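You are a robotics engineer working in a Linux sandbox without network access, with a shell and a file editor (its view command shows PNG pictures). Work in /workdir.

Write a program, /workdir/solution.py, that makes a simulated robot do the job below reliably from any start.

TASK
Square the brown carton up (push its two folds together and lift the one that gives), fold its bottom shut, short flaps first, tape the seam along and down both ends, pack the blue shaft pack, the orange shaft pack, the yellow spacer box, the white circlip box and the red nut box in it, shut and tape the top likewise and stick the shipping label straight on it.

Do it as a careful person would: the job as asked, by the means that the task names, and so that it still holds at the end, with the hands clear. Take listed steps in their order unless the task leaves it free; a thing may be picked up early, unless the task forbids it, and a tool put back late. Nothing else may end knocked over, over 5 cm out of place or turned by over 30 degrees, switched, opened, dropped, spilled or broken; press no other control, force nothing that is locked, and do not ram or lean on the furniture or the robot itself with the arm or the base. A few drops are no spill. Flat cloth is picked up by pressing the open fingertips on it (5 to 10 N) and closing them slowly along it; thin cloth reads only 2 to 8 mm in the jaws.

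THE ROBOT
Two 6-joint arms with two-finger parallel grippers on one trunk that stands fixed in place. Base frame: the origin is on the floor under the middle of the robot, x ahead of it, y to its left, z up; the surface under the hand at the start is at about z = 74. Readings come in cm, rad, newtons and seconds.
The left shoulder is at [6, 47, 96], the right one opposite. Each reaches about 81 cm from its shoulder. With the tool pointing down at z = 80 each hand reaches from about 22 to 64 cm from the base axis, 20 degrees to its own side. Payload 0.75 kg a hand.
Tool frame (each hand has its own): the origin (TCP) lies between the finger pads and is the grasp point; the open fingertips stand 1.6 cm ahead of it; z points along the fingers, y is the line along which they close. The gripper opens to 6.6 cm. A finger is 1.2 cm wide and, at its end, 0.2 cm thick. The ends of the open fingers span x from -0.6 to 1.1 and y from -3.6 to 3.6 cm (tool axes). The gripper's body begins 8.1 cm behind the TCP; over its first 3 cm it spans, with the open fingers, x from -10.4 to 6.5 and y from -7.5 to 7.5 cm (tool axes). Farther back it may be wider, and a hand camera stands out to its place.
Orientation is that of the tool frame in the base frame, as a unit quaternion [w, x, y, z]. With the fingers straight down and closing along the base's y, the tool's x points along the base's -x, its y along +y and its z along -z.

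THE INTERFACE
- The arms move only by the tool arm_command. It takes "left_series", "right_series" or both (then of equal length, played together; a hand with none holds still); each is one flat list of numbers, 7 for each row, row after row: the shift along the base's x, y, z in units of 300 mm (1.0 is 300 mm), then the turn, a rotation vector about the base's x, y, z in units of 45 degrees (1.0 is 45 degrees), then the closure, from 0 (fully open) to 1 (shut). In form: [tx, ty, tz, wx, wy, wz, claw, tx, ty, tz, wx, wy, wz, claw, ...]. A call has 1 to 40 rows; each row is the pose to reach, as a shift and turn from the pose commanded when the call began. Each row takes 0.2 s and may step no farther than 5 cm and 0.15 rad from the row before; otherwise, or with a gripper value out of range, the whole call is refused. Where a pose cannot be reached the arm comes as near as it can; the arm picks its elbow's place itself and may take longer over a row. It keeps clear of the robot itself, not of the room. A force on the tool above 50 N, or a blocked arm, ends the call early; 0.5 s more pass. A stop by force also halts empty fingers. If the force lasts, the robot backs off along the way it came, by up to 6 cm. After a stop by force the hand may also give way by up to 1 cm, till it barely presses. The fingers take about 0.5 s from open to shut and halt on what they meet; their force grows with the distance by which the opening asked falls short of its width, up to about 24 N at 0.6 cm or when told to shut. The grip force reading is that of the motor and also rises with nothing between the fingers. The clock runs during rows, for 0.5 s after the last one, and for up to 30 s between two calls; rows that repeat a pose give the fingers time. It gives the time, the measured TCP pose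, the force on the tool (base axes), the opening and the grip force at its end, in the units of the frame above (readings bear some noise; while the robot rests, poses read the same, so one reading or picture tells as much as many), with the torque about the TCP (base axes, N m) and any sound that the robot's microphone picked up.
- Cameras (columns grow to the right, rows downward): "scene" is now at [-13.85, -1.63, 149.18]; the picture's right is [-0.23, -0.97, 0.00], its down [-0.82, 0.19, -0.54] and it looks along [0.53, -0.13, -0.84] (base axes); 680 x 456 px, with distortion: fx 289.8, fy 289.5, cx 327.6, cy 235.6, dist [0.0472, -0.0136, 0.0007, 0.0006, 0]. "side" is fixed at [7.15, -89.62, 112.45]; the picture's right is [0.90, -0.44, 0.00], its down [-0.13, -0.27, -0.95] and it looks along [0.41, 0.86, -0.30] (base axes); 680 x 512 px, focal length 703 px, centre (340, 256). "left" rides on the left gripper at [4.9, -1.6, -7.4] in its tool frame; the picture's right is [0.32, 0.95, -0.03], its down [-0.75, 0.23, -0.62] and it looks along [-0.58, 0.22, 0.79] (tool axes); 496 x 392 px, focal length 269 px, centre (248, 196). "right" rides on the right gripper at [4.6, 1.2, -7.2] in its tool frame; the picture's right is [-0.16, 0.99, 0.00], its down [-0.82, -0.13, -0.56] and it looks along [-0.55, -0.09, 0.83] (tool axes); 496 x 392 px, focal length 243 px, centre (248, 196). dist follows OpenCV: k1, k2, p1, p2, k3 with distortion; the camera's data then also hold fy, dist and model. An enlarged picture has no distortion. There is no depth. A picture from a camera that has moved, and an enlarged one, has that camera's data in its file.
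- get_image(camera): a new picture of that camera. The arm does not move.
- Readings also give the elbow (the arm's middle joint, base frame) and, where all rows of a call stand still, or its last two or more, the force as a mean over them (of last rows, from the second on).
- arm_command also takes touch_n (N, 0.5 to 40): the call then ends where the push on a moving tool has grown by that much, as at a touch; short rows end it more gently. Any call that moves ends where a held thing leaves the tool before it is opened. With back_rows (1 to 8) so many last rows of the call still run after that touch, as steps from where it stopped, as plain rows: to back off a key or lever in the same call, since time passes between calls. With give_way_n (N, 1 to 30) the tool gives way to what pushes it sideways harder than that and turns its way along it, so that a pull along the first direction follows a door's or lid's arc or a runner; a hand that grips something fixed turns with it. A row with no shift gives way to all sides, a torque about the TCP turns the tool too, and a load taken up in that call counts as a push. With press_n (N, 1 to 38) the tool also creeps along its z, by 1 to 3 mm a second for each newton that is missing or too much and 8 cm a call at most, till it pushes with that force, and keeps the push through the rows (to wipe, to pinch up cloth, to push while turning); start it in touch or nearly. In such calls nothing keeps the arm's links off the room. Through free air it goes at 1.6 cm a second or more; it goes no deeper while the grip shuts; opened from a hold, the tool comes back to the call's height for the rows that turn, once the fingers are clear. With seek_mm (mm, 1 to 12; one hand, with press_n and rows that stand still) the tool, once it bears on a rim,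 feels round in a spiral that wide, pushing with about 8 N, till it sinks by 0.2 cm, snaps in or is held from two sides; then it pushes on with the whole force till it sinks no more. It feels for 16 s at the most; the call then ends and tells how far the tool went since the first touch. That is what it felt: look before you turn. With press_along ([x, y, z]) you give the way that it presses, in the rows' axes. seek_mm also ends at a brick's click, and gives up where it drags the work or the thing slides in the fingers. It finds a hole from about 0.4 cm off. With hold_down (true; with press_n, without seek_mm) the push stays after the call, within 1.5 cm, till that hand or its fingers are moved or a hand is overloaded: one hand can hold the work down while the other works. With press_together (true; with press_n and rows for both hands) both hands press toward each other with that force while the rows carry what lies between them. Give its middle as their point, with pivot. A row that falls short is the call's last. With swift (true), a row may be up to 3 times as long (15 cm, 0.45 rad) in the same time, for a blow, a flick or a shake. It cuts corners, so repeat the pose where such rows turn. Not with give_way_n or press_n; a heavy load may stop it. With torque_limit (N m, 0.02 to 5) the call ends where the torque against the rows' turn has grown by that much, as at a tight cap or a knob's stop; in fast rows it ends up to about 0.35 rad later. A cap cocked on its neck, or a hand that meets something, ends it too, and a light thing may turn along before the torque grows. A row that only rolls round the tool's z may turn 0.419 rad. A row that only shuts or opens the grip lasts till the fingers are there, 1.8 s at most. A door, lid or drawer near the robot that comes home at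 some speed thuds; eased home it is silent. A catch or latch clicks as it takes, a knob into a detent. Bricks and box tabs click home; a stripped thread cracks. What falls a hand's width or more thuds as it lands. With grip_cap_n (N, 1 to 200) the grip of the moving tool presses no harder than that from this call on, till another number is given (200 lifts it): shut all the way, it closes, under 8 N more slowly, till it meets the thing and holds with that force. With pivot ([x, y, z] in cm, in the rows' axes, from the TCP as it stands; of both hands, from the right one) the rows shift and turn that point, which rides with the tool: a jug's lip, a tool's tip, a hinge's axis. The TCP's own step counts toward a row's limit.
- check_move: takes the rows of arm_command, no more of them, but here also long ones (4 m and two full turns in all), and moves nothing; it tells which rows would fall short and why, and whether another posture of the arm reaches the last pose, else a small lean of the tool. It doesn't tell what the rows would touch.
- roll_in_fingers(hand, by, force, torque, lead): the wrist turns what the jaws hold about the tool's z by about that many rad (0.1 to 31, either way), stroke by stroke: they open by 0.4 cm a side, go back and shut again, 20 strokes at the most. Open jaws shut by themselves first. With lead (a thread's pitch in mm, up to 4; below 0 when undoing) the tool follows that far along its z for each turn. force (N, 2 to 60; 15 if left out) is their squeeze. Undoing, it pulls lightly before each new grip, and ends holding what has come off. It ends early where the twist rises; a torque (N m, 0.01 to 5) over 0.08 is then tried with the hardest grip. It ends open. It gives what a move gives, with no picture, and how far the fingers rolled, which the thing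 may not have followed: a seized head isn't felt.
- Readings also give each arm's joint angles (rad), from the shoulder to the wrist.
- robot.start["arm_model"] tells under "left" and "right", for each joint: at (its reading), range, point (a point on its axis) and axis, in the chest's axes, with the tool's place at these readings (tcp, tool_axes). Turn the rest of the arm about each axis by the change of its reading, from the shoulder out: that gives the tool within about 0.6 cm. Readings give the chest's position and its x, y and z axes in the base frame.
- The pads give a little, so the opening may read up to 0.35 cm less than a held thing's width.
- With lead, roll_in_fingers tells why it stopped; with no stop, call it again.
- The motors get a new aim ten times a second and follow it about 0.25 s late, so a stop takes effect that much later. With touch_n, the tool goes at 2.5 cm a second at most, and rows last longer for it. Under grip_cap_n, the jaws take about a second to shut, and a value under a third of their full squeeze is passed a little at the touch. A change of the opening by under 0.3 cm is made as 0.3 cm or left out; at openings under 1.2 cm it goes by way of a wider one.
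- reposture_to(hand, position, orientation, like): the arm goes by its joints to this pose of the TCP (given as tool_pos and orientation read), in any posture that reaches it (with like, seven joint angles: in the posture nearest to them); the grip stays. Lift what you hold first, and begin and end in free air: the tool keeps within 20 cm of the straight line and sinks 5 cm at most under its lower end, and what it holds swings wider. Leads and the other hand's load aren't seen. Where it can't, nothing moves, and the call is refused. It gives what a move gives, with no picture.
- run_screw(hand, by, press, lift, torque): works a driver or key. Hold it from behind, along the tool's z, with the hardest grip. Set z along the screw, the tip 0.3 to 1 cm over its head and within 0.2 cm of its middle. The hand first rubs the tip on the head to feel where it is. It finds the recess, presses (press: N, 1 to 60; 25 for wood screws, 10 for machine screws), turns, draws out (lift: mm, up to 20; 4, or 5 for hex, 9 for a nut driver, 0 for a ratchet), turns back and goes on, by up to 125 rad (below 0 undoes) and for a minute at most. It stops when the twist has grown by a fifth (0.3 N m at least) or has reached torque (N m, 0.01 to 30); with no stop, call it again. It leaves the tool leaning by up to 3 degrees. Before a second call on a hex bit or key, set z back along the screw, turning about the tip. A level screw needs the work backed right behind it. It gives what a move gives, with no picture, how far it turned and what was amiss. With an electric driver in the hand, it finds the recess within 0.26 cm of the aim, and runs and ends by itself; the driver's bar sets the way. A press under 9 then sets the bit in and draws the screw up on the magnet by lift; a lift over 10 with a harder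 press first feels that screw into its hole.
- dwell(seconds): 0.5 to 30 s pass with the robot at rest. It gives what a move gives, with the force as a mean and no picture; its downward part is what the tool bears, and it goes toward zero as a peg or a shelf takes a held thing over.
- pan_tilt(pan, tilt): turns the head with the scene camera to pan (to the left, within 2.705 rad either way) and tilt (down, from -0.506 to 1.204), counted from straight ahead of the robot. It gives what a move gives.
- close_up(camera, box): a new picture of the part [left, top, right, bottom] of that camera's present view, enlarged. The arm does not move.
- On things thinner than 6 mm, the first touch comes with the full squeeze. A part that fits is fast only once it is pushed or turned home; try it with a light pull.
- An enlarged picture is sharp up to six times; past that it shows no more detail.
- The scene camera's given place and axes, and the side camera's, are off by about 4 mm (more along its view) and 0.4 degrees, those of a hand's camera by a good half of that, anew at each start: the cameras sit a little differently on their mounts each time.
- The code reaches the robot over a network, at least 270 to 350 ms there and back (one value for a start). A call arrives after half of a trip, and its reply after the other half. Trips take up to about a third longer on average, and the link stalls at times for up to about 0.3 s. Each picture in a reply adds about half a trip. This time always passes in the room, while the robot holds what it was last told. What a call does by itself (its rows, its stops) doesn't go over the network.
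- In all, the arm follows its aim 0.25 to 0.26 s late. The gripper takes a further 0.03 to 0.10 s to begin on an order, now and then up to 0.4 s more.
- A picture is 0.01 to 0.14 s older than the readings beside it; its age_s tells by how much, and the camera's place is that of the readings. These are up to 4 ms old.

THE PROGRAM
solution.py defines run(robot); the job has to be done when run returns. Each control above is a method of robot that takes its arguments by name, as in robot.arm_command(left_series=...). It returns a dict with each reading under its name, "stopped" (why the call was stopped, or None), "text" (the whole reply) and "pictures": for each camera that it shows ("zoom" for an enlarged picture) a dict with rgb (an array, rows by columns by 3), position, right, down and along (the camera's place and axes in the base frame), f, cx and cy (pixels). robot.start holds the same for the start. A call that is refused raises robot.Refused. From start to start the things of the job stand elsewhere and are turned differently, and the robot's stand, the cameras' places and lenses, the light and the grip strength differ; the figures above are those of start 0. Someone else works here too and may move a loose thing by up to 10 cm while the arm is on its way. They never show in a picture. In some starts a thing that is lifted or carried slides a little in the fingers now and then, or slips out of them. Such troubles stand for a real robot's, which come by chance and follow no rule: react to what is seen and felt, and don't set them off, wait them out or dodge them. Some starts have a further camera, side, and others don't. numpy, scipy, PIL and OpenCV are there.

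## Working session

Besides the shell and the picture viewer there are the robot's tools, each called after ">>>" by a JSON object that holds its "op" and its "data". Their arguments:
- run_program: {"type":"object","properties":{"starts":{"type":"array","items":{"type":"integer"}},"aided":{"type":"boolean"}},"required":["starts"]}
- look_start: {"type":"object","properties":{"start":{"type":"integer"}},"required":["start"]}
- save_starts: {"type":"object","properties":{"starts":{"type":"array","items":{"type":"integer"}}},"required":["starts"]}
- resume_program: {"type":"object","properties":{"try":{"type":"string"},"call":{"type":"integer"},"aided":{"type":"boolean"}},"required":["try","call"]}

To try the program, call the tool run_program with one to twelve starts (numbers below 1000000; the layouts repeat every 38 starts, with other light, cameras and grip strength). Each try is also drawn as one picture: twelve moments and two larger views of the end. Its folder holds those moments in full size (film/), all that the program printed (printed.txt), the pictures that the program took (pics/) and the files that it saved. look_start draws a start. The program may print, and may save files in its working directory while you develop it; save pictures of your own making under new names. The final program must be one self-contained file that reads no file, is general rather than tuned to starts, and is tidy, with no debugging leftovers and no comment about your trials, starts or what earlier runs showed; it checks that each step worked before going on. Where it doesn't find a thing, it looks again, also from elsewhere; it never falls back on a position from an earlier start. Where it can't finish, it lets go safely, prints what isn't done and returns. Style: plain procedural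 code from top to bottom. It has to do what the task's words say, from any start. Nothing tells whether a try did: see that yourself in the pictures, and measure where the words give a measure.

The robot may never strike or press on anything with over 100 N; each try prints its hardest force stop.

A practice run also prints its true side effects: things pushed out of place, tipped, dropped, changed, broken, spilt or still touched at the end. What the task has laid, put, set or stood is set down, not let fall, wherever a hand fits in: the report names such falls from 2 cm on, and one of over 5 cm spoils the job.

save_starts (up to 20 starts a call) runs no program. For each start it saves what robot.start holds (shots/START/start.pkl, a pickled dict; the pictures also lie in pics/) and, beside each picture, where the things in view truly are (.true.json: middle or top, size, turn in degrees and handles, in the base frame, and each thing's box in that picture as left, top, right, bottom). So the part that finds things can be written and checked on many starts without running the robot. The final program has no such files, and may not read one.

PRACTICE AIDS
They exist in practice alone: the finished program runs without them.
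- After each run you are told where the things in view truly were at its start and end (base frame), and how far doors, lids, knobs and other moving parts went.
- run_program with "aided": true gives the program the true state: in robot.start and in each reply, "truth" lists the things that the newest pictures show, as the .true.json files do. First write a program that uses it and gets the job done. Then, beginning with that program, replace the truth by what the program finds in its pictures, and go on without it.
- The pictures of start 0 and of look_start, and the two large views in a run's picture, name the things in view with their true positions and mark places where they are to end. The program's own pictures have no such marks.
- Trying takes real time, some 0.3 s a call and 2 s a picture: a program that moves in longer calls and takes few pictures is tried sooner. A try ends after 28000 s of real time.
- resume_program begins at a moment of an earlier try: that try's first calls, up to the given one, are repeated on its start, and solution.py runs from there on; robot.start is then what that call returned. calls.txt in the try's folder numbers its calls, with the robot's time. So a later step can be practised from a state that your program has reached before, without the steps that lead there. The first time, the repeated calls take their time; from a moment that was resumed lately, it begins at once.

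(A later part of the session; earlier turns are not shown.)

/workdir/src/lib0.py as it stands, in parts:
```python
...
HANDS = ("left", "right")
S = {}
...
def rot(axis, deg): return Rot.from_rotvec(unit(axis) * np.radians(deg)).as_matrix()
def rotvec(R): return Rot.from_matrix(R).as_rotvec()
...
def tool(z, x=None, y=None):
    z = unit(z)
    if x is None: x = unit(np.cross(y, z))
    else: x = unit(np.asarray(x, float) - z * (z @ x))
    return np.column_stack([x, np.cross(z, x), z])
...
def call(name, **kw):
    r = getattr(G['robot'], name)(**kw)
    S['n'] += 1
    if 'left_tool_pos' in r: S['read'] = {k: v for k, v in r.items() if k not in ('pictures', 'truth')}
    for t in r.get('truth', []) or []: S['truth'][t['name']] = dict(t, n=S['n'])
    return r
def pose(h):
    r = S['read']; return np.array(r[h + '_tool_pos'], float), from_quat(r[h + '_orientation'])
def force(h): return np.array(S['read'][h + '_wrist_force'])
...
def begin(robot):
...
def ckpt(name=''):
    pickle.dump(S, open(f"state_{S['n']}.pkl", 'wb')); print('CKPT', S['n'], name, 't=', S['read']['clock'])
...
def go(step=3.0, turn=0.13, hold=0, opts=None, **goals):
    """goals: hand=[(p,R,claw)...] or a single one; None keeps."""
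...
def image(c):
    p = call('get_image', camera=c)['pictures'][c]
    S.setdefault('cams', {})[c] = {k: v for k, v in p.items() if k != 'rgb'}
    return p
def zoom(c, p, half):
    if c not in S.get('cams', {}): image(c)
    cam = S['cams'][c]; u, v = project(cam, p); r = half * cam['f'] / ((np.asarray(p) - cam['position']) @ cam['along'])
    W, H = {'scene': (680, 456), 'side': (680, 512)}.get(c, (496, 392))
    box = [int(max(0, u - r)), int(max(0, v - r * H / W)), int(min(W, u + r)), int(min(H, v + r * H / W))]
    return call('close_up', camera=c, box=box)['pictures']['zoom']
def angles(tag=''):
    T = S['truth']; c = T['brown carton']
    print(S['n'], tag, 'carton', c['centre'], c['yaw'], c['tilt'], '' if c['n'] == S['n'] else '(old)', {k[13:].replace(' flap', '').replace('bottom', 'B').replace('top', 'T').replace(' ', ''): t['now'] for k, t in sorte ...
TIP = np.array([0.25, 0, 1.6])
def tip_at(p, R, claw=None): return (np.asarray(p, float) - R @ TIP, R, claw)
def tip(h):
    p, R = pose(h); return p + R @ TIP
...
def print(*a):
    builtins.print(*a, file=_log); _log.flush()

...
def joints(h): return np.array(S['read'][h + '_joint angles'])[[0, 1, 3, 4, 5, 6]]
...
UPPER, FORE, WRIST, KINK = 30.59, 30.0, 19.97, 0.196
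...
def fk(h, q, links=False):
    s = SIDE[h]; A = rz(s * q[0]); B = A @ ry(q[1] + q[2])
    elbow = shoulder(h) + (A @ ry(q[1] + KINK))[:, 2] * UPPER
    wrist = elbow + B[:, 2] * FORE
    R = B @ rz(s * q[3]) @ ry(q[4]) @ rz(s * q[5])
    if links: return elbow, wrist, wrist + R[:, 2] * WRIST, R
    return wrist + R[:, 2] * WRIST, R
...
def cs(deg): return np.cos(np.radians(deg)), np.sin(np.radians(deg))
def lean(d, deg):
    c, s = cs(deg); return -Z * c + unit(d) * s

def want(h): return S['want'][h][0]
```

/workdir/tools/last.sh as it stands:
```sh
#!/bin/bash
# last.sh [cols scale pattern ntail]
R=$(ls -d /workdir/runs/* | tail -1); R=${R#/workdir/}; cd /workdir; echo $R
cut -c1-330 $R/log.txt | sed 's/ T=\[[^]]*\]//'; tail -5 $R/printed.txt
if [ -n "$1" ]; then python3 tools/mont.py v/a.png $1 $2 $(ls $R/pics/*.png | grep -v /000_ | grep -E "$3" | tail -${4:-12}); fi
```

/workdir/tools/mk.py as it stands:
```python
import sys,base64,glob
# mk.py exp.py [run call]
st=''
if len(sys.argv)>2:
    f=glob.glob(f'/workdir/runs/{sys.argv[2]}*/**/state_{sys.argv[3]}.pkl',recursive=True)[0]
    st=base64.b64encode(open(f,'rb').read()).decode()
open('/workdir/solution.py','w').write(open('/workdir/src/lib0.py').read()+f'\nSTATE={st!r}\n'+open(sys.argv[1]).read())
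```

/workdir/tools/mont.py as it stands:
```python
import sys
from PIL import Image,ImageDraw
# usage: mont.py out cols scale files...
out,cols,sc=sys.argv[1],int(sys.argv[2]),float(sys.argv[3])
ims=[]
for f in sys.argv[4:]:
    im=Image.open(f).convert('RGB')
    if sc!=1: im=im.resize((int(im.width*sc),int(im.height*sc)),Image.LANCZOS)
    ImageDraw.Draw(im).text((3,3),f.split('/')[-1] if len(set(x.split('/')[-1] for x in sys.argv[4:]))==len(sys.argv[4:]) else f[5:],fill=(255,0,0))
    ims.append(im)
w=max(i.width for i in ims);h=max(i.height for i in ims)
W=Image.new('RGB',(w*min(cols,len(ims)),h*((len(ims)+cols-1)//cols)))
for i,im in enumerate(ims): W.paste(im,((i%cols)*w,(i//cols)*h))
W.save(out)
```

View /workdir/start0/pics/000_scene.png

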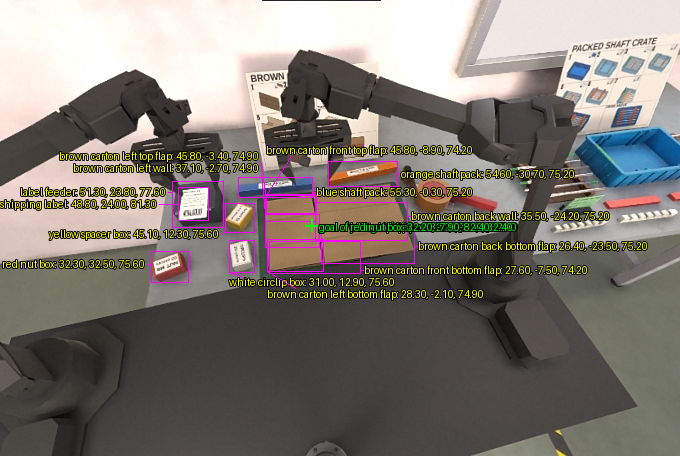

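```bash
cd /workdir && cat > exp/e10.py <<'EOF'
def wall():
    image('scene'); angles()
    T=S['truth']
    for k in ('back','left','right'):
        t=T.get(f'brown carton {k} wall')
        if t and t['n']==S['n']: return 180-t['now'] if k=='back' else t['now']
    return 0
def gap(tag):
    u,C=S['u'],S['C']; l,r=tip('left')-C,tip('right')-C
    print(tag,'L',round(l@u,2),round(l[2],2),'R',round(r@u,2),round(r[2],2),'dist',np.linalg.norm(l-r).round(2),'defl',((pose('left')[0]-want('left'))@u).round(2),((pose('right')[0]-want('right'))@u).round(2),'F',(force('left')@u).round(1),force('left')[2],(force('right')@u).round(1),force('right')[2])
def run(robot):
    begin(robot)
    call('pan_tilt',pan=-0.1,tilt=0.85); image('scene')
    c=S['truth']['brown carton']; C=np.array(c['centre']); C[2]-=0.2
    u=rot(Z,c['yaw'])@X; w=np.cross(Z,u)
    S.update(C=C,u=u,w=w)
    RL=tool(lean(u,22),x=u)
    def RR(t): return tool(lean(-u,t),x=-u)
    pl=C-15.0*u; pr=C+31*u
    go(left=[tip_at(pl+12*Z,RL,0.5),tip_at(pl+2*Z,RL)],right=[tip_at(pr+12*Z,RR(22),0.5),tip_at(pr+2*Z,RR(22))],step=3)
    go(left=tip_at(pl+0.0*Z,RL),right=tip_at(pr-0.0*Z,RR(22)),step=0.6); gap('down')
    zr=tip('right')[2]-C[2]; zl=tip('left')[2]-C[2]
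    go(right=tip_at(pr+(zr+0.5)*Z,RR(22)),left=tip_at(pl+(zl+0.1)*Z,RL)); gap('up')
    go(right=(want('right')-2*u,),left=(want('left')+2*u,),step=0.5); gap('push')
    image('side'); zoom('side',pr-1.5*u,4); zoom('side',pl+1.5*u,4)
    ckpt()
    go(right=(want('right')-0.5*u+4*Z,),step=0.5); gap('lift')
    for k in range(5):
        if wall()>6: break
        go(right=(want('right')-0.8*u,),left=(want('left')+0.8*u,),step=0.5); gap('push')
    image('side'); zoom('side',tip('right'),4); zoom('side',pl+1.5*u,4)
    ckpt()
EOF
python3 tools/mk.py exp/e10.py && python3 tools/dry.py 20 && python3 tools/dry.py 0
```

```text
dry ok
dry ok
```

>>> {"op": "run_program", "data": {"starts": [20], "aided": true}}

```text
start 20: the program ran to its end; ended at 21 s after 16 calls; force stops 0; side effects: ct carton is still touched; ct carton right is still touched; ct carton back is still touched; ct carton left is still touched; picture: runs/013_start20/film.png
truly, at the start (base frame, cm): brown carton middle [44.3, -0.7, 74.1], turned -92.0 degrees; blue shaft pack middle [64.3, -24.6, 75.1], turned -84.0 degrees; brown carton inside top [39.8, -0.5, 82.2], turned -92.0 degrees; orange shaft pack middle [63.7, 7.4, 75.1], turned -90.0 degrees; yellow spacer box middle [42.9, 37.6, 75.4], turned 138.0 degrees; white circlip box middle [30.3, 18.5, 75.4], turned 103.0 degrees; red nut box middle [43.8, 28.4, 75.4], turned 12.0 degrees; shipping label middle [54.1, 31.2, 81.2], turned -89.0 degrees; brown carton left bottom flap middle [35.8, 5.2, 74.7], turned to 0.0 degrees (shut 90.0, open 0.0); label feeder middle [56.7, 31.2, 77.4], turned -89.0 degrees; brown carton left wall middle [44.5, 4.8, 74.7], turned to 2.0 degrees (shut 90.0, open 0.0); brown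 carton front bottom flap middle [35.2, -0.3, 74.1], turned to 0.0 degrees (shut 90.0, open 0.0); brown carton back bottom flap middle [34.6, -16.3, 75.0], turned to 0.0 degrees (shut 90.0, open 0.0); brown carton left top flap middle [53.2, 4.5, 74.7], turned to 0.0 degrees (shut 90.0, open 0.0); brown carton back wall middle [43.7, -16.6, 75.0], turned to 178.0 degrees (shut 90.0, open 0.0); brown carton front top flap middle [53.4, -1.0, 74.1], turned to 0.0 degrees (shut 90.0, open 0.0)
truly, at the end (base frame, cm): brown carton middle [44.6, -0.6, 74.4], turned -93.0 degrees; blue shaft pack middle [64.3, -24.6, 75.1], turned -84.0 degrees; brown carton inside top [40.1, -0.2, 82.6], turned -93.0 degrees; orange shaft pack middle [63.7, 7.4, 75.1], turned -90.0 degrees; yellow spacer box middle [42.9, 37.6, 75.4], turned 138.0 degrees; white circlip box middle [30.3, 18.5, 75.4], turned 103.0 degrees; red nut box middle [43.8, 28.4, 75.4], turned 12.0 degrees; shipping label middle [54.1, 31.2, 81.2], turned -89.0 degrees; brown carton left wall middle [44.9, 5.1, 76.3], turned to 12.0 degrees (shut 90.0, open 0.0); brown carton left bottom flap middle [36.1, 5.6, 76.3], turned to 0.0 degrees (shut 90.0, open 0.0); brown carton right top flap middle [52.2, -22.4, 76.6], turned to -0.0 degrees (shut 90.0, open 0.0); brown carton left top flap middle [53.6, 4.7, 76.3], turned to 0.0 degrees (shut 90.0, open 0.0); brown carton right bottom flap middle [34.8, -21.5, 76.6], turned to -0.0 degrees (shut 90.0, open 0.0); brown carton back wall middle [43.8, -16.2, 78.5], turned to 168.0 degrees (shut 90.0, open 0.0); red tape gun middle [50.4, -44.9, 76.6], turned 3.0 degrees; brown carton front bottom flap middle [35.5, -0.2, 74.4], turned to 0.0 degrees (shut 90.0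, open 0.0)
truly, parts that move: brown carton left bottom flap turns from 90 (shut) to 0 (open) degrees: 0 at the start, 0 to 0 on the way, 0 at the end; brown carton left wall turns from 90 (shut) to 0 (open) degrees: 2 at the start, 2 to 12 on the way, 12 at the end; brown carton front bottom flap turns from 90 (shut) to 0 (open) degrees: 0 at the start, 0 to 0 on the way, 0 at the end; brown carton back bottom flap turns from 90 (shut) to 0 (open) degrees: 0 at the start, 0 to 0 on the way, 0 at the end; brown carton left top flap turns from 90 (shut) to 0 (open) degrees: 0 at the start, 0 to 0 on the way, 0 at the end; brown carton back wall turns from 90 (shut) to 0 (open) degrees: 178 at the start, 168 to 178 on the way, 168 at the end; brown carton front top flap turns from 90 (shut) to 0 (open) degrees: 0 at the start, 0 to 0 on the way, 0 at the end; brown carton back top flap turns from 90 (shut) to 0 (open) degrees: 0 at the start, 0 to 0 on the way, 0 at the end
```

```bash
cd /workdir && tools/last.sh 3 0.7 'side|zoom'
```

```text
runs/013_start20
down L -15.2 0.51 R 31.11 0.17 dist 46.31 defl -0.2 0.11 F -9.0 18.0 4.4 14.3
up L -15.24 0.54 R 31.16 0.66 dist 46.4 defl -0.23 0.16 F 0.4 -2.8 -0.5 -5.4
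push L -14.31 0.71 R 30.01 0.61 dist 44.32 defl -1.29 0.99 F -21.9 14.7 13.6 8.1
CKPT 11  t= 13.4
lift L -14.26 0.72 R 29.59 4.52 dist 44.01 defl -1.25 1.07 F -17.7 12.2 10.2 -6.4
13  carton [44.6, -0.6, 74.4] -93.0 1  {'backT': 0.0, 'backwall': 168.1, 'frontB': 0.0, 'leftB': 0.0, 'leftT': 0.0, 'leftwall': 12.0, 'rightB': -0.0}
CKPT 16  t= 18.4
```

View /workdir/v/a.png

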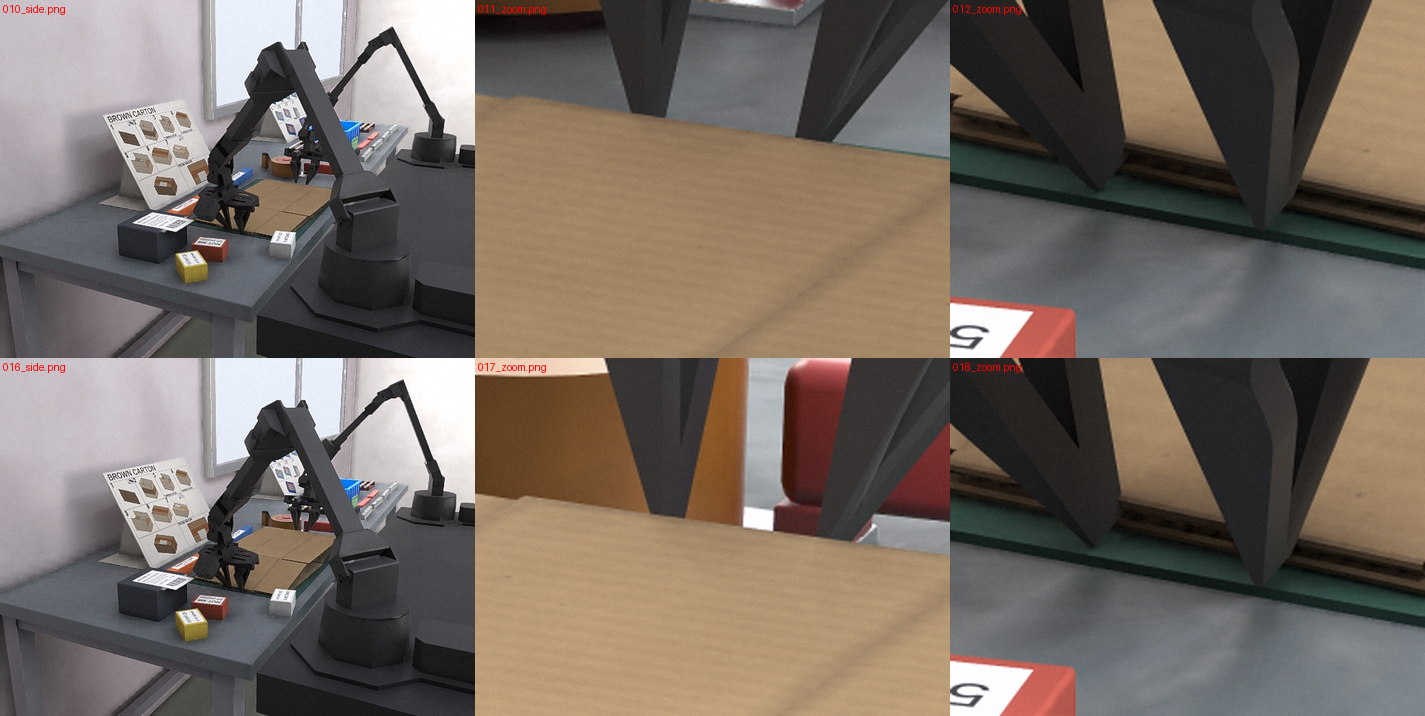

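```bash
cd /workdir && sed -n '1,/^def run/p' exp/e10.py | head -n -1 >> src/lib0.py && cat > exp/e11.py <<'EOF'
def run(robot):
    begin(robot)
    C,u,w=S['C'],S['u'],S['w']
    def RR(t): return tool(lean(-u,t),x=-u)
    H=C+13.4*u+0.4*Z
    def arc(ph,r=16,out=0.0,t=22,sh=0):
        c,s=cs(ph); R=RR(t)
        return tip_at(H+u*(r*c+out*s+sh)+Z*(r*s-out*c)-0.6*R[:,0],R)
    l0=want('left')
    go(right=[arc(20,15.5),arc(30,15.7)],left=(l0-0.8*u,),step=1); gap('30'); wall()
    go(right=[arc(p,15.7,0.3) for p in range(35,56,5)],step=1); gap('55'); wall()
    go(right=[arc(p,15.7,0.3) for p in range(60,76,5)],step=1); gap('75'); wall()
    image('side'); zoom('side',tip('right'),4); image('right')
    ckpt()
    go(right=[arc(p,15.7,0.3) for p in range(70,59,-5)],step=1); gap('60'); wall()
    go(right=[arc(p,15.7,0.3) for p in range(55,44,-5)],step=1); gap('45'); wall()
    go(right=[arc(p,15.7,0.3) for p in range(40,29,-5)],step=1); gap('30'); wall()
    go(right=(want('right')+2*u,),step=1); wall()
    call('dwell',seconds=10); wall()
EOF
python3 tools/mk.py exp/e11.py 013 16
```

```text
(no output)
```

>>> {"op": "resume_program", "data": {"try": "013_start20", "call": 16, "aided": true}}

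```text
start 20: the program ran to its end; ended at 53 s after 19 calls; force stops 0; side effects: the hand isn't clear of ct carton; picture: runs/014_start20/film.png
truly, at the start (base frame, cm): brown carton middle [44.3, -0.7, 74.1], turned -92.0 degrees; blue shaft pack middle [64.3, -24.6, 75.1], turned -84.0 degrees; brown carton inside top [39.8, -0.5, 82.2], turned -92.0 degrees; orange shaft pack middle [63.7, 7.4, 75.1], turned -90.0 degrees; yellow spacer box middle [42.9, 37.6, 75.4], turned 138.0 degrees; white circlip box middle [30.3, 18.5, 75.4], turned 103.0 degrees; red nut box middle [43.8, 28.4, 75.4], turned 12.0 degrees; shipping label middle [54.1, 31.2, 81.2], turned -89.0 degrees; brown carton left bottom flap middle [35.8, 5.2, 74.7], turned to 0.0 degrees (shut 90.0, open 0.0); label feeder middle [56.7, 31.2, 77.4], turned -89.0 degrees; brown carton left wall middle [44.5, 4.8, 74.7], turned to 2.0 degrees (shut 90.0, open 0.0); brown carton front bottom flap middle [35.2, -0.3, 74.1], turned to 0.0 degrees (shut 90.0, open 0.0); brown carton back bottom flap middle [34.6, -16.3, 75.0], turned to 0.0 degrees (shut 90.0, open 0.0); brown carton left top flap middle [53.2, 4.5, 74.7], turned to 0.0 degrees (shut 90.0, open 0.0); brown carton back wall middle [43.7, -16.6, 75.0], turned to 178.0 degrees (shut 90.0, open 0.0); brown carton front top flap middle [53.4, -1.0, 74.1], turned to 0.0 degrees (shut 90.0, open 0.0)
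truly, at the end (base frame, cm): brown carton middle [44.5, -0.9, 74.1], turned -92.0 degrees; blue shaft pack middle [64.3, -24.6, 75.1], turned -84.0 degrees; brown carton inside top [40.1, -0.7, 82.2], turned -92.0 degrees; orange shaft pack middle [63.7, 7.4, 75.1], turned -90.0 degrees; yellow spacer box middle [42.9, 37.6, 75.4], turned 138.0 degrees; white circlip box middle [30.3, 18.5, 75.4], turned 103.0 degrees; red nut box middle [43.8, 28.4, 75.4], turned 12.0 degrees; shipping label middle [54.1, 31.2, 81.2], turned -89.0 degrees; brown carton left wall middle [44.7, 5.3, 77.6], turned to 23.0 degrees (shut 90.0, open 0.0); brown carton right wall middle [43.7, -21.8, 77.2], turned to 23.0 degrees (shut 90.0, open 0.0); brown carton left bottom flap middle [36.0, 5.6, 77.6], turned to 0.0 degrees (shut 90.0, open 0.0); brown carton left top flap middle [53.5, 5.0, 77.6], turned to 0.0 degrees (shut 90.0, open 0.0); brown carton right bottom flap middle [35.0, -21.5, 77.2], turned to -0.0 degrees (shut 90.0, open 0.0); brown carton right top flap middle [52.5, -22.1, 77.2], turned to -0.0 degrees (shut 90.0, open 0.0); brown carton back wall middle [44.0, -15.6, 80.7], turned to 157.0 degrees (shut 90.0, open 0.0); brown carton front bottom flap middle [35.4, -0.6, 74.1], turned to 0.3 degrees (shut 90.0, open 0.0)
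truly, parts that move: brown carton left bottom flap turns from 90 (shut) to 0 (open) degrees: 0 at the start, 0 to 0 on the way, 0 at the end; brown carton left wall turns from 90 (shut) to 0 (open) degrees: 2 at the start, 2 to 74.3 on the way, 23 at the end; brown carton front bottom flap turns from 90 (shut) to 0 (open) degrees: 0 at the start, 0 to 0.3 on the way, 0.3 at the end; brown carton back bottom flap turns from 90 (shut) to 0 (open) degrees: 0 at the start, 0 to 0 on the way, 0 at the end; brown carton left top flap turns from 90 (shut) to 0 (open) degrees: 0 at the start, 0 to 0 on the way, 0 at the end; brown carton back wall turns from 90 (shut) to 0 (open) degrees: 178 at the start, 105.7 to 178 on the way, 157 at the end; brown carton front top flap turns from 90 (shut) to 0 (open) degrees: 0 at the start, 0 to 0 on the way, 0 at the end; brown carton back top flap turns from 90 (shut) to 0 (open) degrees: 0 at the start, 0 to 0 on the way, 0 at the end
```

```bash
cd /workdir && tools/last.sh 3 0.7 'side|zoom|right'
```

```text
runs/014_start20
30 L -14.44 0.74 R 28.45 7.99 dist 43.5 defl -0.63 0.88 F 0.8 -2.5 6.5 -6.1
18  carton [44.6, -0.6, 74.5] -93.0 2  {'backB': 0.0, 'backT': 0.0, 'backwall': 156.0, 'frontB': 0.0, 'leftB': 0.0, 'leftT': 0.0, 'leftwall': 24.0, 'rightB': -0.0}
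55 L -14.43 0.74 R 23.72 12.95 dist 40.06 defl -0.62 0.5 F 1.6 -2.9 5.6 -5.2
20  carton [44.6, -0.7, 74.1] -93.0 0  {'backB': 0.0, 'backT': 0.0, 'backwall': 126.7, 'frontB': 0.1, 'leftB': 0.0, 'leftT': 0.0, 'leftwall': 53.3, 'rightB': -0.0}
75 L -14.44 0.74 R 18.59 15.56 dist 36.2 defl -0.63 0.28 F 1.7 -3.2 8.7 3.7
22  carton [44.6, -0.8, 74.1] -92.0 0  {'backT': 0.0, 'backwall': 105.7, 'frontB': 0.3, 'leftB': 0.0, 'leftT': 0.0, 'leftwall': 74.3, 'rightB': -0.0, 'rightwall': 74.3}
CKPT 25  t= 29.2
60 L -14.43 0.74 R 22.27 13.92 dist 38.99 defl -0.62 0.2 F 0.6 -3.1 -2.2 2.0
27  carton [44.6, -0.7, 74.1] -92.0 0  {'backT': 0.0, 'backwall': 120.5, 'frontB': 0.3, 'leftB': 0.0, 'leftT': 0.0, 'leftwall': 59.5, 'rightB': -0.0, 'rightT': -0.0, 'rightwall': 59.5}
45 L -14.42 0.74 R 25.68 11.19 dist 41.43 defl -0.61 0.4 F 1.2 -2.8 3.1 7.1
29  carton [44.6, -0.7, 74.1] -92.0 0  {'backwall': 136.2, 'frontB': 0.3, 'leftB': 0.0, 'leftT': 0.0, 'leftwall': 43.8, 'rightB': -0.0, 'rightT': -0.0, 'rightwall': 43.8}
30 L -14.42 0.74 R 28.09 7.79 dist 43.08 defl -0.61 0.38 F 0.0 -2.5 3.7 5.4
31  carton [44.6, -0.6, 74.1] -92.0 0  {'backwall': 151.4, 'frontB': 0.3, 'leftB': 0.0, 'leftT': 0.0, 'leftwall': 28.6, 'rightB': -0.0, 'rightT': -0.0, 'rightwall': 28.6}
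33  carton [44.5, -0.9, 74.1] -92.0 0  {'backwall': 157.0, 'frontB': 0.3, 'leftB': 0.0, 'leftT': 0.0, 'leftwall': 23.0, 'rightB': -0.0, 'rightT': -0.0, 'rightwall': 23.0}
35  carton [44.5, -0.9, 74.1] -92.0 0  {'backwall': 157.0, 'frontB': 0.3, 'leftB': 0.0, 'leftT': 0.0, 'leftwall': 23.0, 'rightB': -0.0, 'rightT': -0.0, 'rightwall': 23.0}
```

View /workdir/v/a.png

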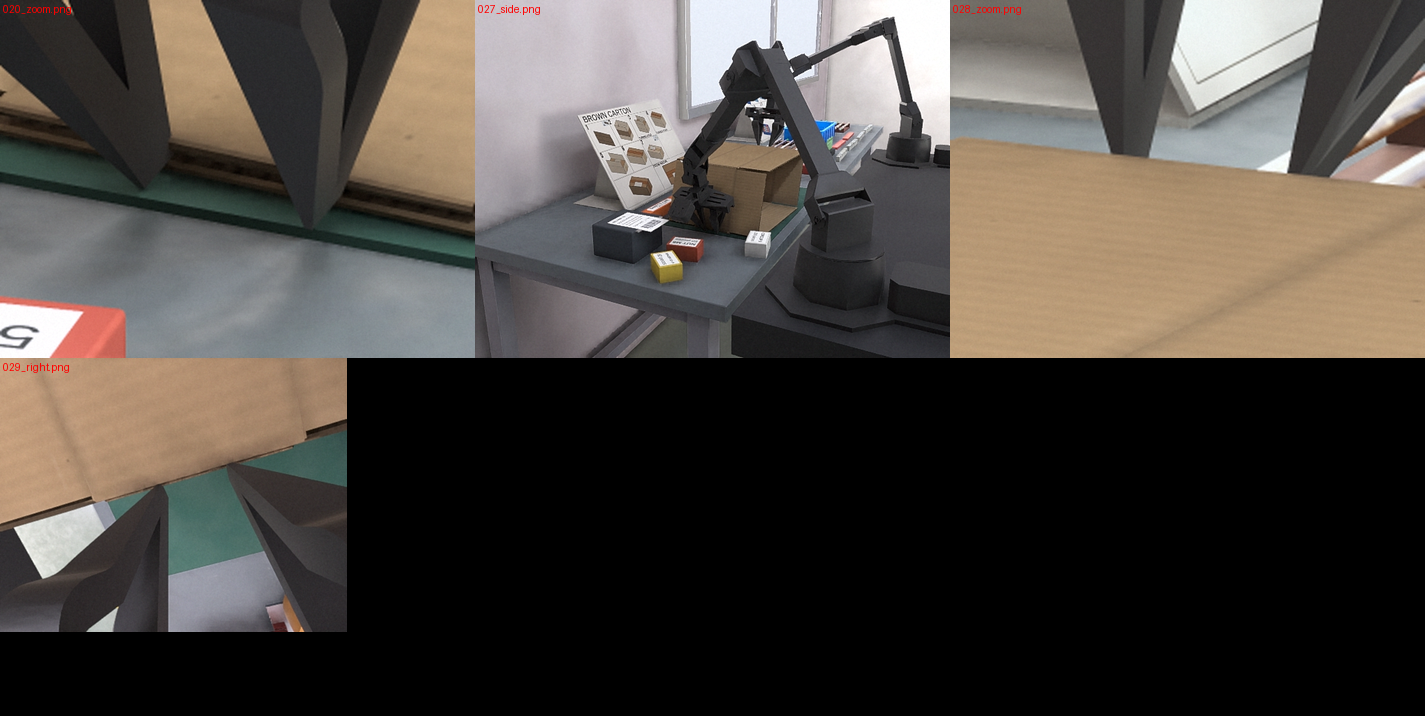

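```bash
cd /workdir && cat > exp/e12.py <<'EOF'
def run(robot):
    begin(robot)
    C,u,w=S['C'],S['u'],S['w']
    def RR(t): return tool(lean(-u,t),x=-u)
    H=C+13.4*u+0.4*Z
    def arc(ph,r=15.6,out=0.3,t=22,sh=0):
        c,s=cs(ph); R=RR(t)
        return tip_at(H+u*(r*c+out*s+sh)+Z*(r*s-out*c)-0.6*R[:,0],R)
    go(left=[(want('left')+1*Z-2*u,),(want('left')+25*Z-12*u,),(want('left')+30*Z-25*u,)]); wall()
    at=75
    for top in (100,115,130):
        go(right=[arc(p) for p in range(at+5,top+1,5)],step=1); gap(str(top)); wall(); ckpt()
        go(right=[arc(p) for p in range(top-5,top-21,-5)],step=1); gap(str(top-20)); wall()
        go(right=[arc(p) for p in range(top-25,top-41,-5)],step=1); gap(str(top-40)); wall()
        at=top-40
    image('side')
EOF
python3 tools/mk.py exp/e12.py 014 25
```

```text
(no output)
```

>>> {"op": "resume_program", "data": {"try": "014_start20", "call": 25, "aided": true}}

```text
start 20: the program ran to its end; ended at 72 s after 21 calls; force stops 0; side effects: none; picture: runs/015_start20/film.png
truly, at the start (base frame, cm): brown carton middle [44.3, -0.7, 74.1], turned -92.0 degrees; blue shaft pack middle [64.3, -24.6, 75.1], turned -84.0 degrees; brown carton inside top [39.8, -0.5, 82.2], turned -92.0 degrees; orange shaft pack middle [63.7, 7.4, 75.1], turned -90.0 degrees; yellow spacer box middle [42.9, 37.6, 75.4], turned 138.0 degrees; white circlip box middle [30.3, 18.5, 75.4], turned 103.0 degrees; red nut box middle [43.8, 28.4, 75.4], turned 12.0 degrees; shipping label middle [54.1, 31.2, 81.2], turned -89.0 degrees; brown carton left bottom flap middle [35.8, 5.2, 74.7], turned to 0.0 degrees (shut 90.0, open 0.0); label feeder middle [56.7, 31.2, 77.4], turned -89.0 degrees; brown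 carton left wall middle [44.5, 4.8, 74.7], turned to 2.0 degrees (shut 90.0, open 0.0); brown carton front bottom flap middle [35.2, -0.3, 74.1], turned to 0.0 degrees (shut 90.0, open 0.0); brown carton back bottom flap middle [34.6, -16.3, 75.0], turned to 0.0 degrees (shut 90.0, open 0.0); brown carton left top flap middle [53.2, 4.5, 74.7], turned to 0.0 degrees (shut 90.0, open 0.0); brown carton back wall middle [43.7, -16.6, 75.0], turned to 178.0 degrees (shut 90.0, open 0.0); brown carton front top flap middle [53.4, -1.0, 74.1], turned to 0.0 degrees (shut 90.0, open 0.0)
truly, at the end (base frame, cm): brown carton middle [47.3, 6.2, 74.1], turned -92.0 degrees; blue shaft pack middle [64.3, -24.6, 75.1], turned -84.0 degrees; brown carton inside top [42.9, 6.4, 82.2], turned -92.0 degrees; orange shaft pack middle [63.7, 7.4, 75.1], turned -90.0 degrees; yellow spacer box middle [42.9, 37.6, 75.4], turned 138.0 degrees; white circlip box middle [30.0, 19.6, 75.4], turned 107.0 degrees; red nut box middle [43.8, 28.4, 75.4], turned 12.0 degrees; shipping label middle [54.1, 31.2, 81.2], turned -89.0 degrees; brown carton back wall middle [46.8, -9.0, 79.5], turned to 161.6 degrees (shut 90.0, open 0.0); brown carton back bottom flap middle [37.7, -8.6, 79.5], turned to 0.0 degrees (shut 90.0, open 0.0); brown carton right bottom flap middle [37.9, -14.6, 76.6], turned to 0.0 degrees (shut 90.0, open 0.0); brown carton back top flap middle [56.0, -9.3, 79.5], turned to 0.0 degrees (shut 90.0, open 0.0); brown carton front bottom flap middle [38.2, 6.5, 74.1], turned to 0.4 degrees (shut 90.0, open 0.0); brown carton front top flap middle [56.5, 5.9, 74.1], turned to 0.2 degrees (shut 90.0, open 0.0); label feeder middle [56.7, 31.2, 77.4], turned -89.0 degrees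; brown carton left wall middle [47.5, 12.2, 77.0], turned to 18.4 degrees (shut 90.0, open 0.0)
truly, parts that move: brown carton left bottom flap turns from 90 (shut) to 0 (open) degrees: 0 at the start, 0 to 0 on the way, 0 at the end; brown carton left wall turns from 90 (shut) to 0 (open) degrees: 2 at the start, 2 to 74.3 on the way, 18.4 at the end; brown carton front bottom flap turns from 90 (shut) to 0 (open) degrees: 0 at the start, 0 to 0.4 on the way, 0.4 at the end; brown carton back bottom flap turns from 90 (shut) to 0 (open) degrees: 0 at the start, 0 to 0 on the way, 0 at the end; brown carton left top flap turns from 90 (shut) to 0 (open) degrees: 0 at the start, 0 to 0 on the way, 0 at the end; brown carton back wall turns from 90 (shut) to 0 (open) degrees: 178 at the start, 105.7 to 178 on the way, 161.6 at the end; brown carton front top flap turns from 90 (shut) to 0 (open) degrees: 0 at the start, 0 to 0.2 on the way, 0.2 at the end; brown carton right top flap turns from 90 (shut) to 0 (open) degrees: -0 at the start, -0 to 0.2 on the way, 0.2 at the end
```

```bash
cd /workdir && tools/last.sh | sed "s/'[a-z]*[BT]': -\?0\.[0-9],\? \?//g"
```

```text
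runs/015_start20
27  carton [47.3, 6.2, 74.1] -92.0 0  {'backwall': 161.6, 'rightwall': 18.4}
100 L -38.83 30.56 R 11.64 15.42 dist 52.69 defl -0.03 0.08 F 0.1 -5.1 8.2 -1.8
29  carton [47.3, 6.2, 74.1] -92.0 0  {'backwall': 161.6, 'rightwall': 18.4}
CKPT 29  t= 39.1
80 L -38.83 30.57 R 17.0 15.41 dist 57.85 defl -0.03 0.04 F 0.7 -5.7 -6.7 -0.4
31  carton [47.3, 6.2, 74.1] -92.0 0  {'backwall': 161.6, 'rightwall': 18.4}
60 L -38.83 30.57 R 21.93 13.54 dist 63.1 defl -0.03 -0.09 F 1.1 -5.0 -4.5 -1.3
33  carton [47.3, 6.2, 74.1] -92.0 0  {'backwall': 161.6, 'rightwall': 18.4}
115 L -38.83 30.57 R 7.74 14.21 dist 49.36 defl -0.03 0.09 F 0.8 -6.2 9.4 -1.4
35  carton [47.3, 6.2, 74.1] -92.0 0  {'backwall': 161.6, 'rightwall': 18.4}
CKPT 35  t= 51.5
95 L -38.83 30.57 R 12.88 15.49 dist 53.87 defl -0.03 -0.02 F 0.5 -6.3 -7.4 -0.6
37  carton [47.3, 6.2, 74.1] -92.0 0  {'backwall': 161.6, 'rightwall': 18.4}
75 L -38.83 30.57 R 18.26 15.02 dist 59.17 defl -0.03 -0.02 F 0.8 -5.8 -6.7 -1.5
39  carton [47.3, 6.2, 74.1] -92.0 0  {'backwall': 161.6, 'rightwall': 18.4}
130 L -38.84 30.58 R 4.25 12.09 dist 46.89 defl -0.04 0.08 F 0.9 -5.7 9.8 0.8
41  carton [47.3, 6.2, 74.1] -92.0 0  {'backwall': 161.6, 'leftwall': 18.4, 'rightwall': 18.4}
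CKPT 41  t= 63.7
110 L -38.84 30.58 R 9.0 14.59 dist 50.45 defl -0.04 0.09 F 1.0 -4.5 -9.0 -1.3
43  carton [47.3, 6.2, 74.1] -92.0 0  {'backwall': 161.6, 'rightwall': 18.4}
90 L -38.84 30.58 R 14.26 15.64 dist 55.17 defl -0.04 0.0 F 1.1 -5.0 -8.7 -0.6
45  carton [47.3, 6.2, 74.1] -92.0 0  {'backwall': 161.6, 'rightwall': 18.4}
```

```bash
cd /workdir && cat > exp/e13.py <<'EOF'
def run(robot):
    begin(robot)
    C,u,w=S['C'],S['u'],S['w']
    def RR(t): return tool(lean(-u,t),x=-u)
    H=C+13.6*u+0.4*Z
    def arc(ph,t=22):
        c,s=cs(ph); R=RR(t)
        return tip_at(H+u*(16*c-1.5*max(c,0))+Z*(15.45*s)-0.6*R[:,0],R)
    l0=want('left')
    go(right=[arc(p) for p in range(20,46,5)],step=1); gap('45')
    go(right=[arc(p) for p in range(50,76,5)],left=[(l0-u*k/6,) for k in range(6)],step=1); gap('75'); wall()
    image('right'); zoom('right',tip('right'),4)
    ckpt()
    go(left=[(want('left')+1*Z-2*u,),(want('left')+25*Z-12*u,),(want('left')+30*Z-25*u,)])
    if wall()<60: return
    at=75
    for top in (120,135,150):
        go(right=[arc(p) for p in range(at+5,top+1,5)],step=1); gap(str(top)); ckpt()
        if wall()<60: return
        at=top
    image('side')
    for top in (135,120,105):
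        go(right=[arc(p) for p in range(at-5,top-1,-5)],step=1); gap(str(top)); wall(); at=top
    go(right=(want('right')+3*Z,)); wall()
    call('dwell',seconds=10); wall()
    image('side'); ckpt()
EOF
python3 tools/mk.py exp/e13.py 013 16; sed -i "s/| sed 's\/ T=/| sed \"s\/'[a-z]*[BT]': -\\\\?0\\\\.[0-9],\\\\? \\\\?\/\/g\" | sed 's\/ T=/" tools/last.sh; cat tools/last.sh
```

```text
#!/bin/bash
# last.sh [cols scale pattern ntail]
R=$(ls -d /workdir/runs/* | tail -1); R=${R#/workdir/}; cd /workdir; echo $R
cut -c1-330 $R/log.txt | sed "s/'[a-z]*[BT]': -\?0\.[0-9],\? \?//g" | sed 's/ T=\[[^]]*\]//'; tail -5 $R/printed.txt
if [ -n "$1" ]; then python3 tools/mont.py v/a.png $1 $2 $(ls $R/pics/*.png | grep -v /000_ | grep -E "$3" | tail -${4:-12}); fi
```

>>> {"op": "resume_program", "data": {"try": "013_start20", "call": 16, "aided": true}}

```text
start 20: the program ran to its end; ended at 34 s after 7 calls; force stops 0; side effects: none; picture: runs/016_start20/film.png
truly, at the start (base frame, cm): brown carton middle [44.3, -0.7, 74.1], turned -92.0 degrees; blue shaft pack middle [64.3, -24.6, 75.1], turned -84.0 degrees; brown carton inside top [39.8, -0.5, 82.2], turned -92.0 degrees; orange shaft pack middle [63.7, 7.4, 75.1], turned -90.0 degrees; yellow spacer box middle [42.9, 37.6, 75.4], turned 138.0 degrees; white circlip box middle [30.3, 18.5, 75.4], turned 103.0 degrees; red nut box middle [43.8, 28.4, 75.4], turned 12.0 degrees; shipping label middle [54.1, 31.2, 81.2], turned -89.0 degrees; brown carton left bottom flap middle [35.8, 5.2, 74.7], turned to 0.0 degrees (shut 90.0, open 0.0); label feeder middle [56.7, 31.2, 77.4], turned -89.0 degrees; brown carton left wall middle [44.5, 4.8, 74.7], turned to 2.0 degrees (shut 90.0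, open 0.0); brown carton front bottom flap middle [35.2, -0.3, 74.1], turned to 0.0 degrees (shut 90.0, open 0.0); brown carton back bottom flap middle [34.6, -16.3, 75.0], turned to 0.0 degrees (shut 90.0, open 0.0); brown carton left top flap middle [53.2, 4.5, 74.7], turned to 0.0 degrees (shut 90.0, open 0.0); brown carton back wall middle [43.7, -16.6, 75.0], turned to 178.0 degrees (shut 90.0, open 0.0); brown carton front top flap middle [53.4, -1.0, 74.1], turned to 0.0 degrees (shut 90.0, open 0.0)
truly, at the end (base frame, cm): brown carton middle [44.4, 5.3, 75.8], turned -92.0 degrees; blue shaft pack middle [64.3, -24.6, 75.1], turned -84.0 degrees; brown carton inside top [39.9, 4.4, 83.9], turned -92.0 degrees; orange shaft pack middle [63.7, 7.4, 75.1], turned -90.0 degrees; yellow spacer box middle [42.9, 37.6, 75.4], turned 138.0 degrees; white circlip box middle [30.1, 19.4, 75.4], turned 106.0 degrees; red nut box middle [43.8, 28.4, 75.4], turned 12.0 degrees; shipping label middle [54.1, 31.2, 81.2], turned -89.0 degrees; brown carton back wall middle [43.8, -10.4, 79.3], turned to 161.4 degrees (shut 90.0, open 0.0); brown carton right wall middle [43.6, -16.0, 75.6], turned to 18.6 degrees (shut 90.0, open 0.0); brown carton back top flap middle [52.9, -10.8, 79.3], turned to 0.0 degrees (shut 90.0, open 0.0); brown carton back bottom flap middle [34.7, -10.1, 79.3], turned to 0.0 degrees (shut 90.0, open 0.0); brown carton right bottom flap middle [34.9, -15.6, 75.6], turned to -0.0 degrees (shut 90.0, open 0.0); red tape gun middle [50.4, -44.9, 76.6], turned 3.0 degrees; brown carton front top flap middle [53.6, 4.9, 75.9], turned to 0.8 degrees (shut 90.0, open 0.0); brown carton front bottom flap middle [35.3, 5.7, 75.9], turned to 1.2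 degrees (shut 90.0, open 0.0)
truly, parts that move: brown carton left bottom flap turns from 90 (shut) to 0 (open) degrees: 0 at the start, 0 to 0 on the way, 0 at the end; brown carton left wall turns from 90 (shut) to 0 (open) degrees: 2 at the start, 2 to 76.1 on the way, 76.1 at the end; brown carton front bottom flap turns from 90 (shut) to 0 (open) degrees: 0 at the start, 0 to 1.2 on the way, 1.2 at the end; brown carton back bottom flap turns from 90 (shut) to 0 (open) degrees: 0 at the start, 0 to 0 on the way, 0 at the end; brown carton left top flap turns from 90 (shut) to 0 (open) degrees: 0 at the start, 0 to 0 on the way, 0 at the end; brown carton back wall turns from 90 (shut) to 0 (open) degrees: 178 at the start, 103.9 to 178 on the way, 161.4 at the end; brown carton front top flap turns from 90 (shut) to 0 (open) degrees: 0 at the start, 0 to 0.8 on the way, 0.8 at the end; brown carton right top flap turns from 90 (shut) to 0 (open) degrees: -0 at the start, -0 to 0.5 on the way, 0.5 at the end
```

```bash
cd /workdir && tools/last.sh 3 0.7 'side|zoom' 3
```

```text
runs/016_start20
45 L -14.27 0.71 R 25.36 11.57 dist 41.09 defl -1.26 0.94 F -18.0 12.6 10.3 0.0
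75 L -14.33 0.73 R 18.28 15.7 dist 35.89 defl -0.49 0.38 F 2.1 -3.3 10.3 6.3
19  carton [44.5, -0.9, 74.1] -93.0 0  {'backwall': 103.9, 'leftwall': 76.1, 'rightwall': 76.1}
CKPT 21  t= 27.5
23  carton [44.4, 5.3, 75.8] -92.0 8  {'backwall': 161.4, 'rightwall': 18.6}
```

View /workdir/v/a.png

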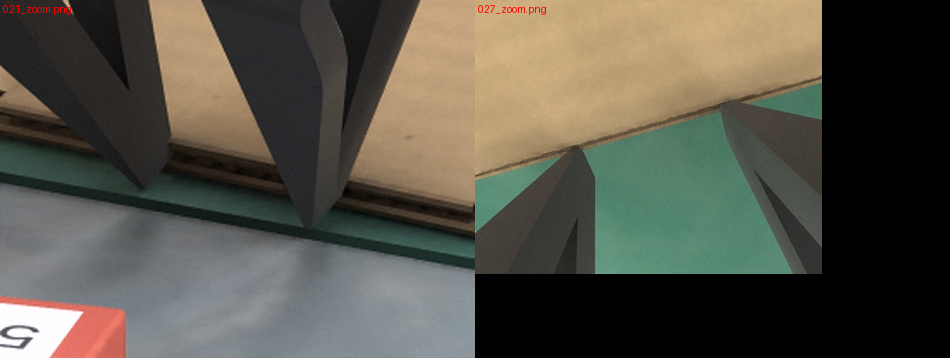

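```bash
cd /workdir && cat > tools/fitk.py <<'EOF'
import glob,json,os,sys,numpy as np
os.makedirs('/tmp/dry',exist_ok=True); os.chdir('/tmp/dry')
exec(open('/workdir/src/lib0.py').read()); import builtins; print=builtins.print
def jac(h,q):
    p,R=fk(h,q); J=np.zeros((6,6))
    for i in range(6):
        d=np.zeros(6); d[i]=1e-5; p1,R1=fk(h,q+d); J[:3,i]=(p1-p)/1e-5/100; J[3:,i]=rotvec(R1@R.T)/1e-5
    return J
rows=[]
for f in sorted(glob.glob('/workdir/runs/*/joints.txt')):
    for l in open(f):
        r=json.loads(l); h=r[1]; qc,q,F=map(np.array,r[2:5])
        rows.append((f.split('/')[3],r[0],h,q,q-qc,jac(h,q).T@F,r[5],np.array(r[6]) if len(r)>6 else None))
for st in ('start0','start20','start3'):
  for h in HANDS:
    R=[r for r in rows if r[0].endswith(st) and r[2]==h and not r[6]]
    E=np.array([r[4] for r in R]); T=np.array([r[5] for r in R]); Q=np.array([r[3] for r in R])
    print(st,h,len(R))
    for j in range(6):
        A=np.c_[E[:,j],np.ones(len(E))]
        if j==1: A=np.c_[A,np.sin(Q[:,1]+KINK),np.sin(Q[:,1]+Q[:,2])]
        c=np.linalg.lstsq(A,T[:,j],rcond=None)[0]; res=T[:,j]-A@c
        print('  j',j+1,'coef',c.round(2),'rms',res.std().round(3),'of',T[:,j].std().round(3),'e range',(np.percentile(E[:,j],[0,25,75,100])*1000).round(0))
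for r in rows:
    if r[0][:3] in ('013','016'): print(r[0][:3],r[1],r[2],(r[4]*1000).round(0),r[5].round(2))
EOF
python3 tools/fitk.py
```

```text
Traceback (most recent call last):
  File "/workdir/tools/fitk.py", line 13, in <module>
    rows.append((f.split('/')[3],r[0],h,q,q-qc,jac(h,q).T@F,r[5],np.array(r[6]) if len(r)>6 else None))
                                               ~~~~~~~~~~^~
ValueError: matmul: Input operand 1 has a mismatch in its core dimension 0, with gufunc signature (n?,k),(k,m?)->(n?,m?) (size 3 is different from 6)
```

```bash
cd /workdir && sed -i 's/        rows.append((f.split/        if len(F)==6: rows.append((f.split/' tools/fitk.py && sed -i 's/    print(st,h,len(R))/    print(st,h,len(R))\n    if len(R)<5: continue/' tools/fitk.py && python3 tools/fitk.py
```

```text
start0 left 0
start0 right 0
start20 left 94
  j 1 coef [90.53 -0.03] rms 0.508 of 0.69 e range [-29.  -3.   3.   8.]
  j 2 coef [ 32.8  -10.1    0.71  10.12] rms 1.147 of 1.537 e range [-18.   0.  30.  41.]
  j 3 coef [273.16  -1.16] rms 1.33 of 2.768 e range [-10.  -3.  14.  24.]
  j 4 coef [ 9.42 -0.07] rms 0.267 of 0.271 e range [-16.  -4.   4.  10.]
  j 5 coef [23.19  0.14] rms 1.737 of 1.743 e range [-16.  -2.   8.  21.]
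  j 6 coef [1.27 0.  ] rms 0.036 of 0.037 e range [-10.  -6.   4.  15.]
start20 right 121
  j 1 coef [98.07 -0.22] rms 0.635 of 0.973 e range [-32.  -4.   3.  10.]
  j 2 coef [33.67  0.28 -0.28 -0.73] rms 1.352 of 1.466 e range [-13.   4.  36.  47.]
  j 3 coef [267.53  -1.1 ] rms 1.069 of 2.888 e range [-11.  -4.  15.  24.]
  j 4 coef [28.05 -0.09] rms 0.446 of 0.476 e range [-16.  -5.   1.  20.]
  j 5 coef [-42.7    0.09] rms 1.565 of 1.588 e range [-11.  -4.   7.  16.]
  j 6 coef [0.74 0.01] rms 0.046 of 0.046 e range [-13.  -4.   4.  15.]
start3 left 72
  j 1 coef [54.03  0.03] rms 0.304 of 0.373 e range [-12.  -3.   2.  11.]
  j 2 coef [-16.35  -5.73   0.41   6.4 ] rms 0.886 of 0.969 e range [-3.  3. 28. 41.]
  j 3 coef [249.12  -1.13] rms 1.371 of 2.977 e range [-15.  -4.  15.  35.]
  j 4 coef [ 1.14 -0.05] rms 0.174 of 0.174 e range [-27.  -1.   4.  18.]
  j 5 coef [-57.62   0.15] rms 1.686 of 1.731 e range [-16.  -4.   6.  15.]
  j 6 coef [-0.05 -0.  ] rms 0.029 of 0.029 e range [-20.  -6.   1.  23.]
start3 right 72
  j 1 coef [56.96 -0.06] rms 0.477 of 0.53 e range [-10.  -3.   3.  10.]
  j 2 coef [ 1.51 -2.1  -1.07  2.55] rms 0.999 of 1.013 e range [-6.  4. 28. 41.]
  j 3 coef [227.02  -1.27] rms 1.754 of 2.653 e range [-12.  -2.  10.  21.]
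  j 4 coef [-6.99  0.01] rms 0.237 of 0.24 e range [-16.  -3.   3.  16.]
  j 5 coef [-80.39   0.03] rms 1.403 of 1.481 e range [-14.  -2.   6.  14.]
  j 6 coef [-0.54 -0.  ] rms 0.03 of 0.03 e range [-15.  -7.   2.  16.]
013 5 left [ 3.  2.  4.  1.  1. -3.] [ 0.28 -1.74 -1.66  0.32 -0.29 -0.02]
013 5 right [ 3.  2. -3.  3.  7. -7.] [-0.21 -1.64 -1.65  0.22 -0.23 -0.04]
013 6 left [ -1. -15.  13.  -3.  17.   2.] [ 0.07 -5.41  1.61 -0.08  3.    0.01]
013 6 right [ 1. -6. 10. -7. 15.  7.] [ 0.39 -2.87  3.07 -0.38  2.49 -0.04]
013 7 right [-1. 39.  4.  3. -2. -9.] [-0.41  1.32 -0.53 -0.   -0.87  0.03]
013 7 left [ 3. 40.  7.  3.  1.  3.] [-0.18  1.25  0.39 -0.09 -0.14  0.06]
013 8 right [-24.  -1.  17.  -8.  -3.  -2.] [-3.57 -0.72  3.7  -1.28  1.27  0.07]
013 8 left [-29.  -5.  18. -10.  14.   1.] [-3.86 -2.44  5.87 -1.46  3.65  0.19]
013 12 right [-26.  40.  16. -14.  -6.   7.] [-3.71  3.11  3.1  -1.44 -0.32  0.18]
016 17 right [-26.  24.  15.  -6.  -5.   2.] [-3.59  0.47  1.93 -1.27  0.44  0.16]
016 18 right [-12. -13.  16.  -2. -11.  -3.] [-1.43 -2.43  1.83 -0.6   1.89 -0.01]
016 18 left [ -9.  40.  -7. -14.   5.  14.] [-3.05 -0.52 -3.54 -0.23 -2.32 -0.01]
016 22 left [ 5. 38. 12.  0.  0.  4.] [ 0.02  1.98  1.5  -0.34 -0.2   0.03]
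```

```bash
cd /workdir && cat > exp/e14.py <<'EOF'
def run(robot):
    begin(robot)
    C,u,w=S['C'],S['u'],S['w']
    def RR(t): return tool(lean(-u,t),x=-u)
    H=C+13.6*u+0.4*Z
    def arc(ph,t=22,sh=0):
        c,s=cs(ph); R=RR(t)
        return tip_at(H+u*(15.5*c+0.3*s+sh)+Z*(15.45*s-0.3*c)-0.6*R[:,0],R)
    call('dwell',seconds=30)
    for top in (60,45,30,15):
        go(right=[arc(p) for p in range(top+10,top-1,-5)],step=1); print(top); a=wall()
        if a>top+5: break
    go(right=[arc(p) for p in range(top,71,5)],step=1); wall()
    l0=tip('left'); l0[2]=want('left')[2]+(S['want']['left'][1]@TIP)[2]
    def RL(t): return tool(lean(u,t),x=u)
    go(right=arc(70,sh=7),left=tip_at(l0+7.3*u,RL(33)),step=1); gap('shift'); wall()
    go(right=[arc(p,sh=7) for p in range(75,91,5)],step=1); gap('90'); wall(); image('side')
    ckpt()
    call('dwell',seconds=3)
    for top in (75,60,45,30,15):
        go(right=[arc(p,sh=7) for p in range(top+10,top-1,-5)],step=1); print(top); a=wall()
        if a>top+5: break
EOF
python3 tools/mk.py exp/e14.py 016 21
```

```text
(no output)
```

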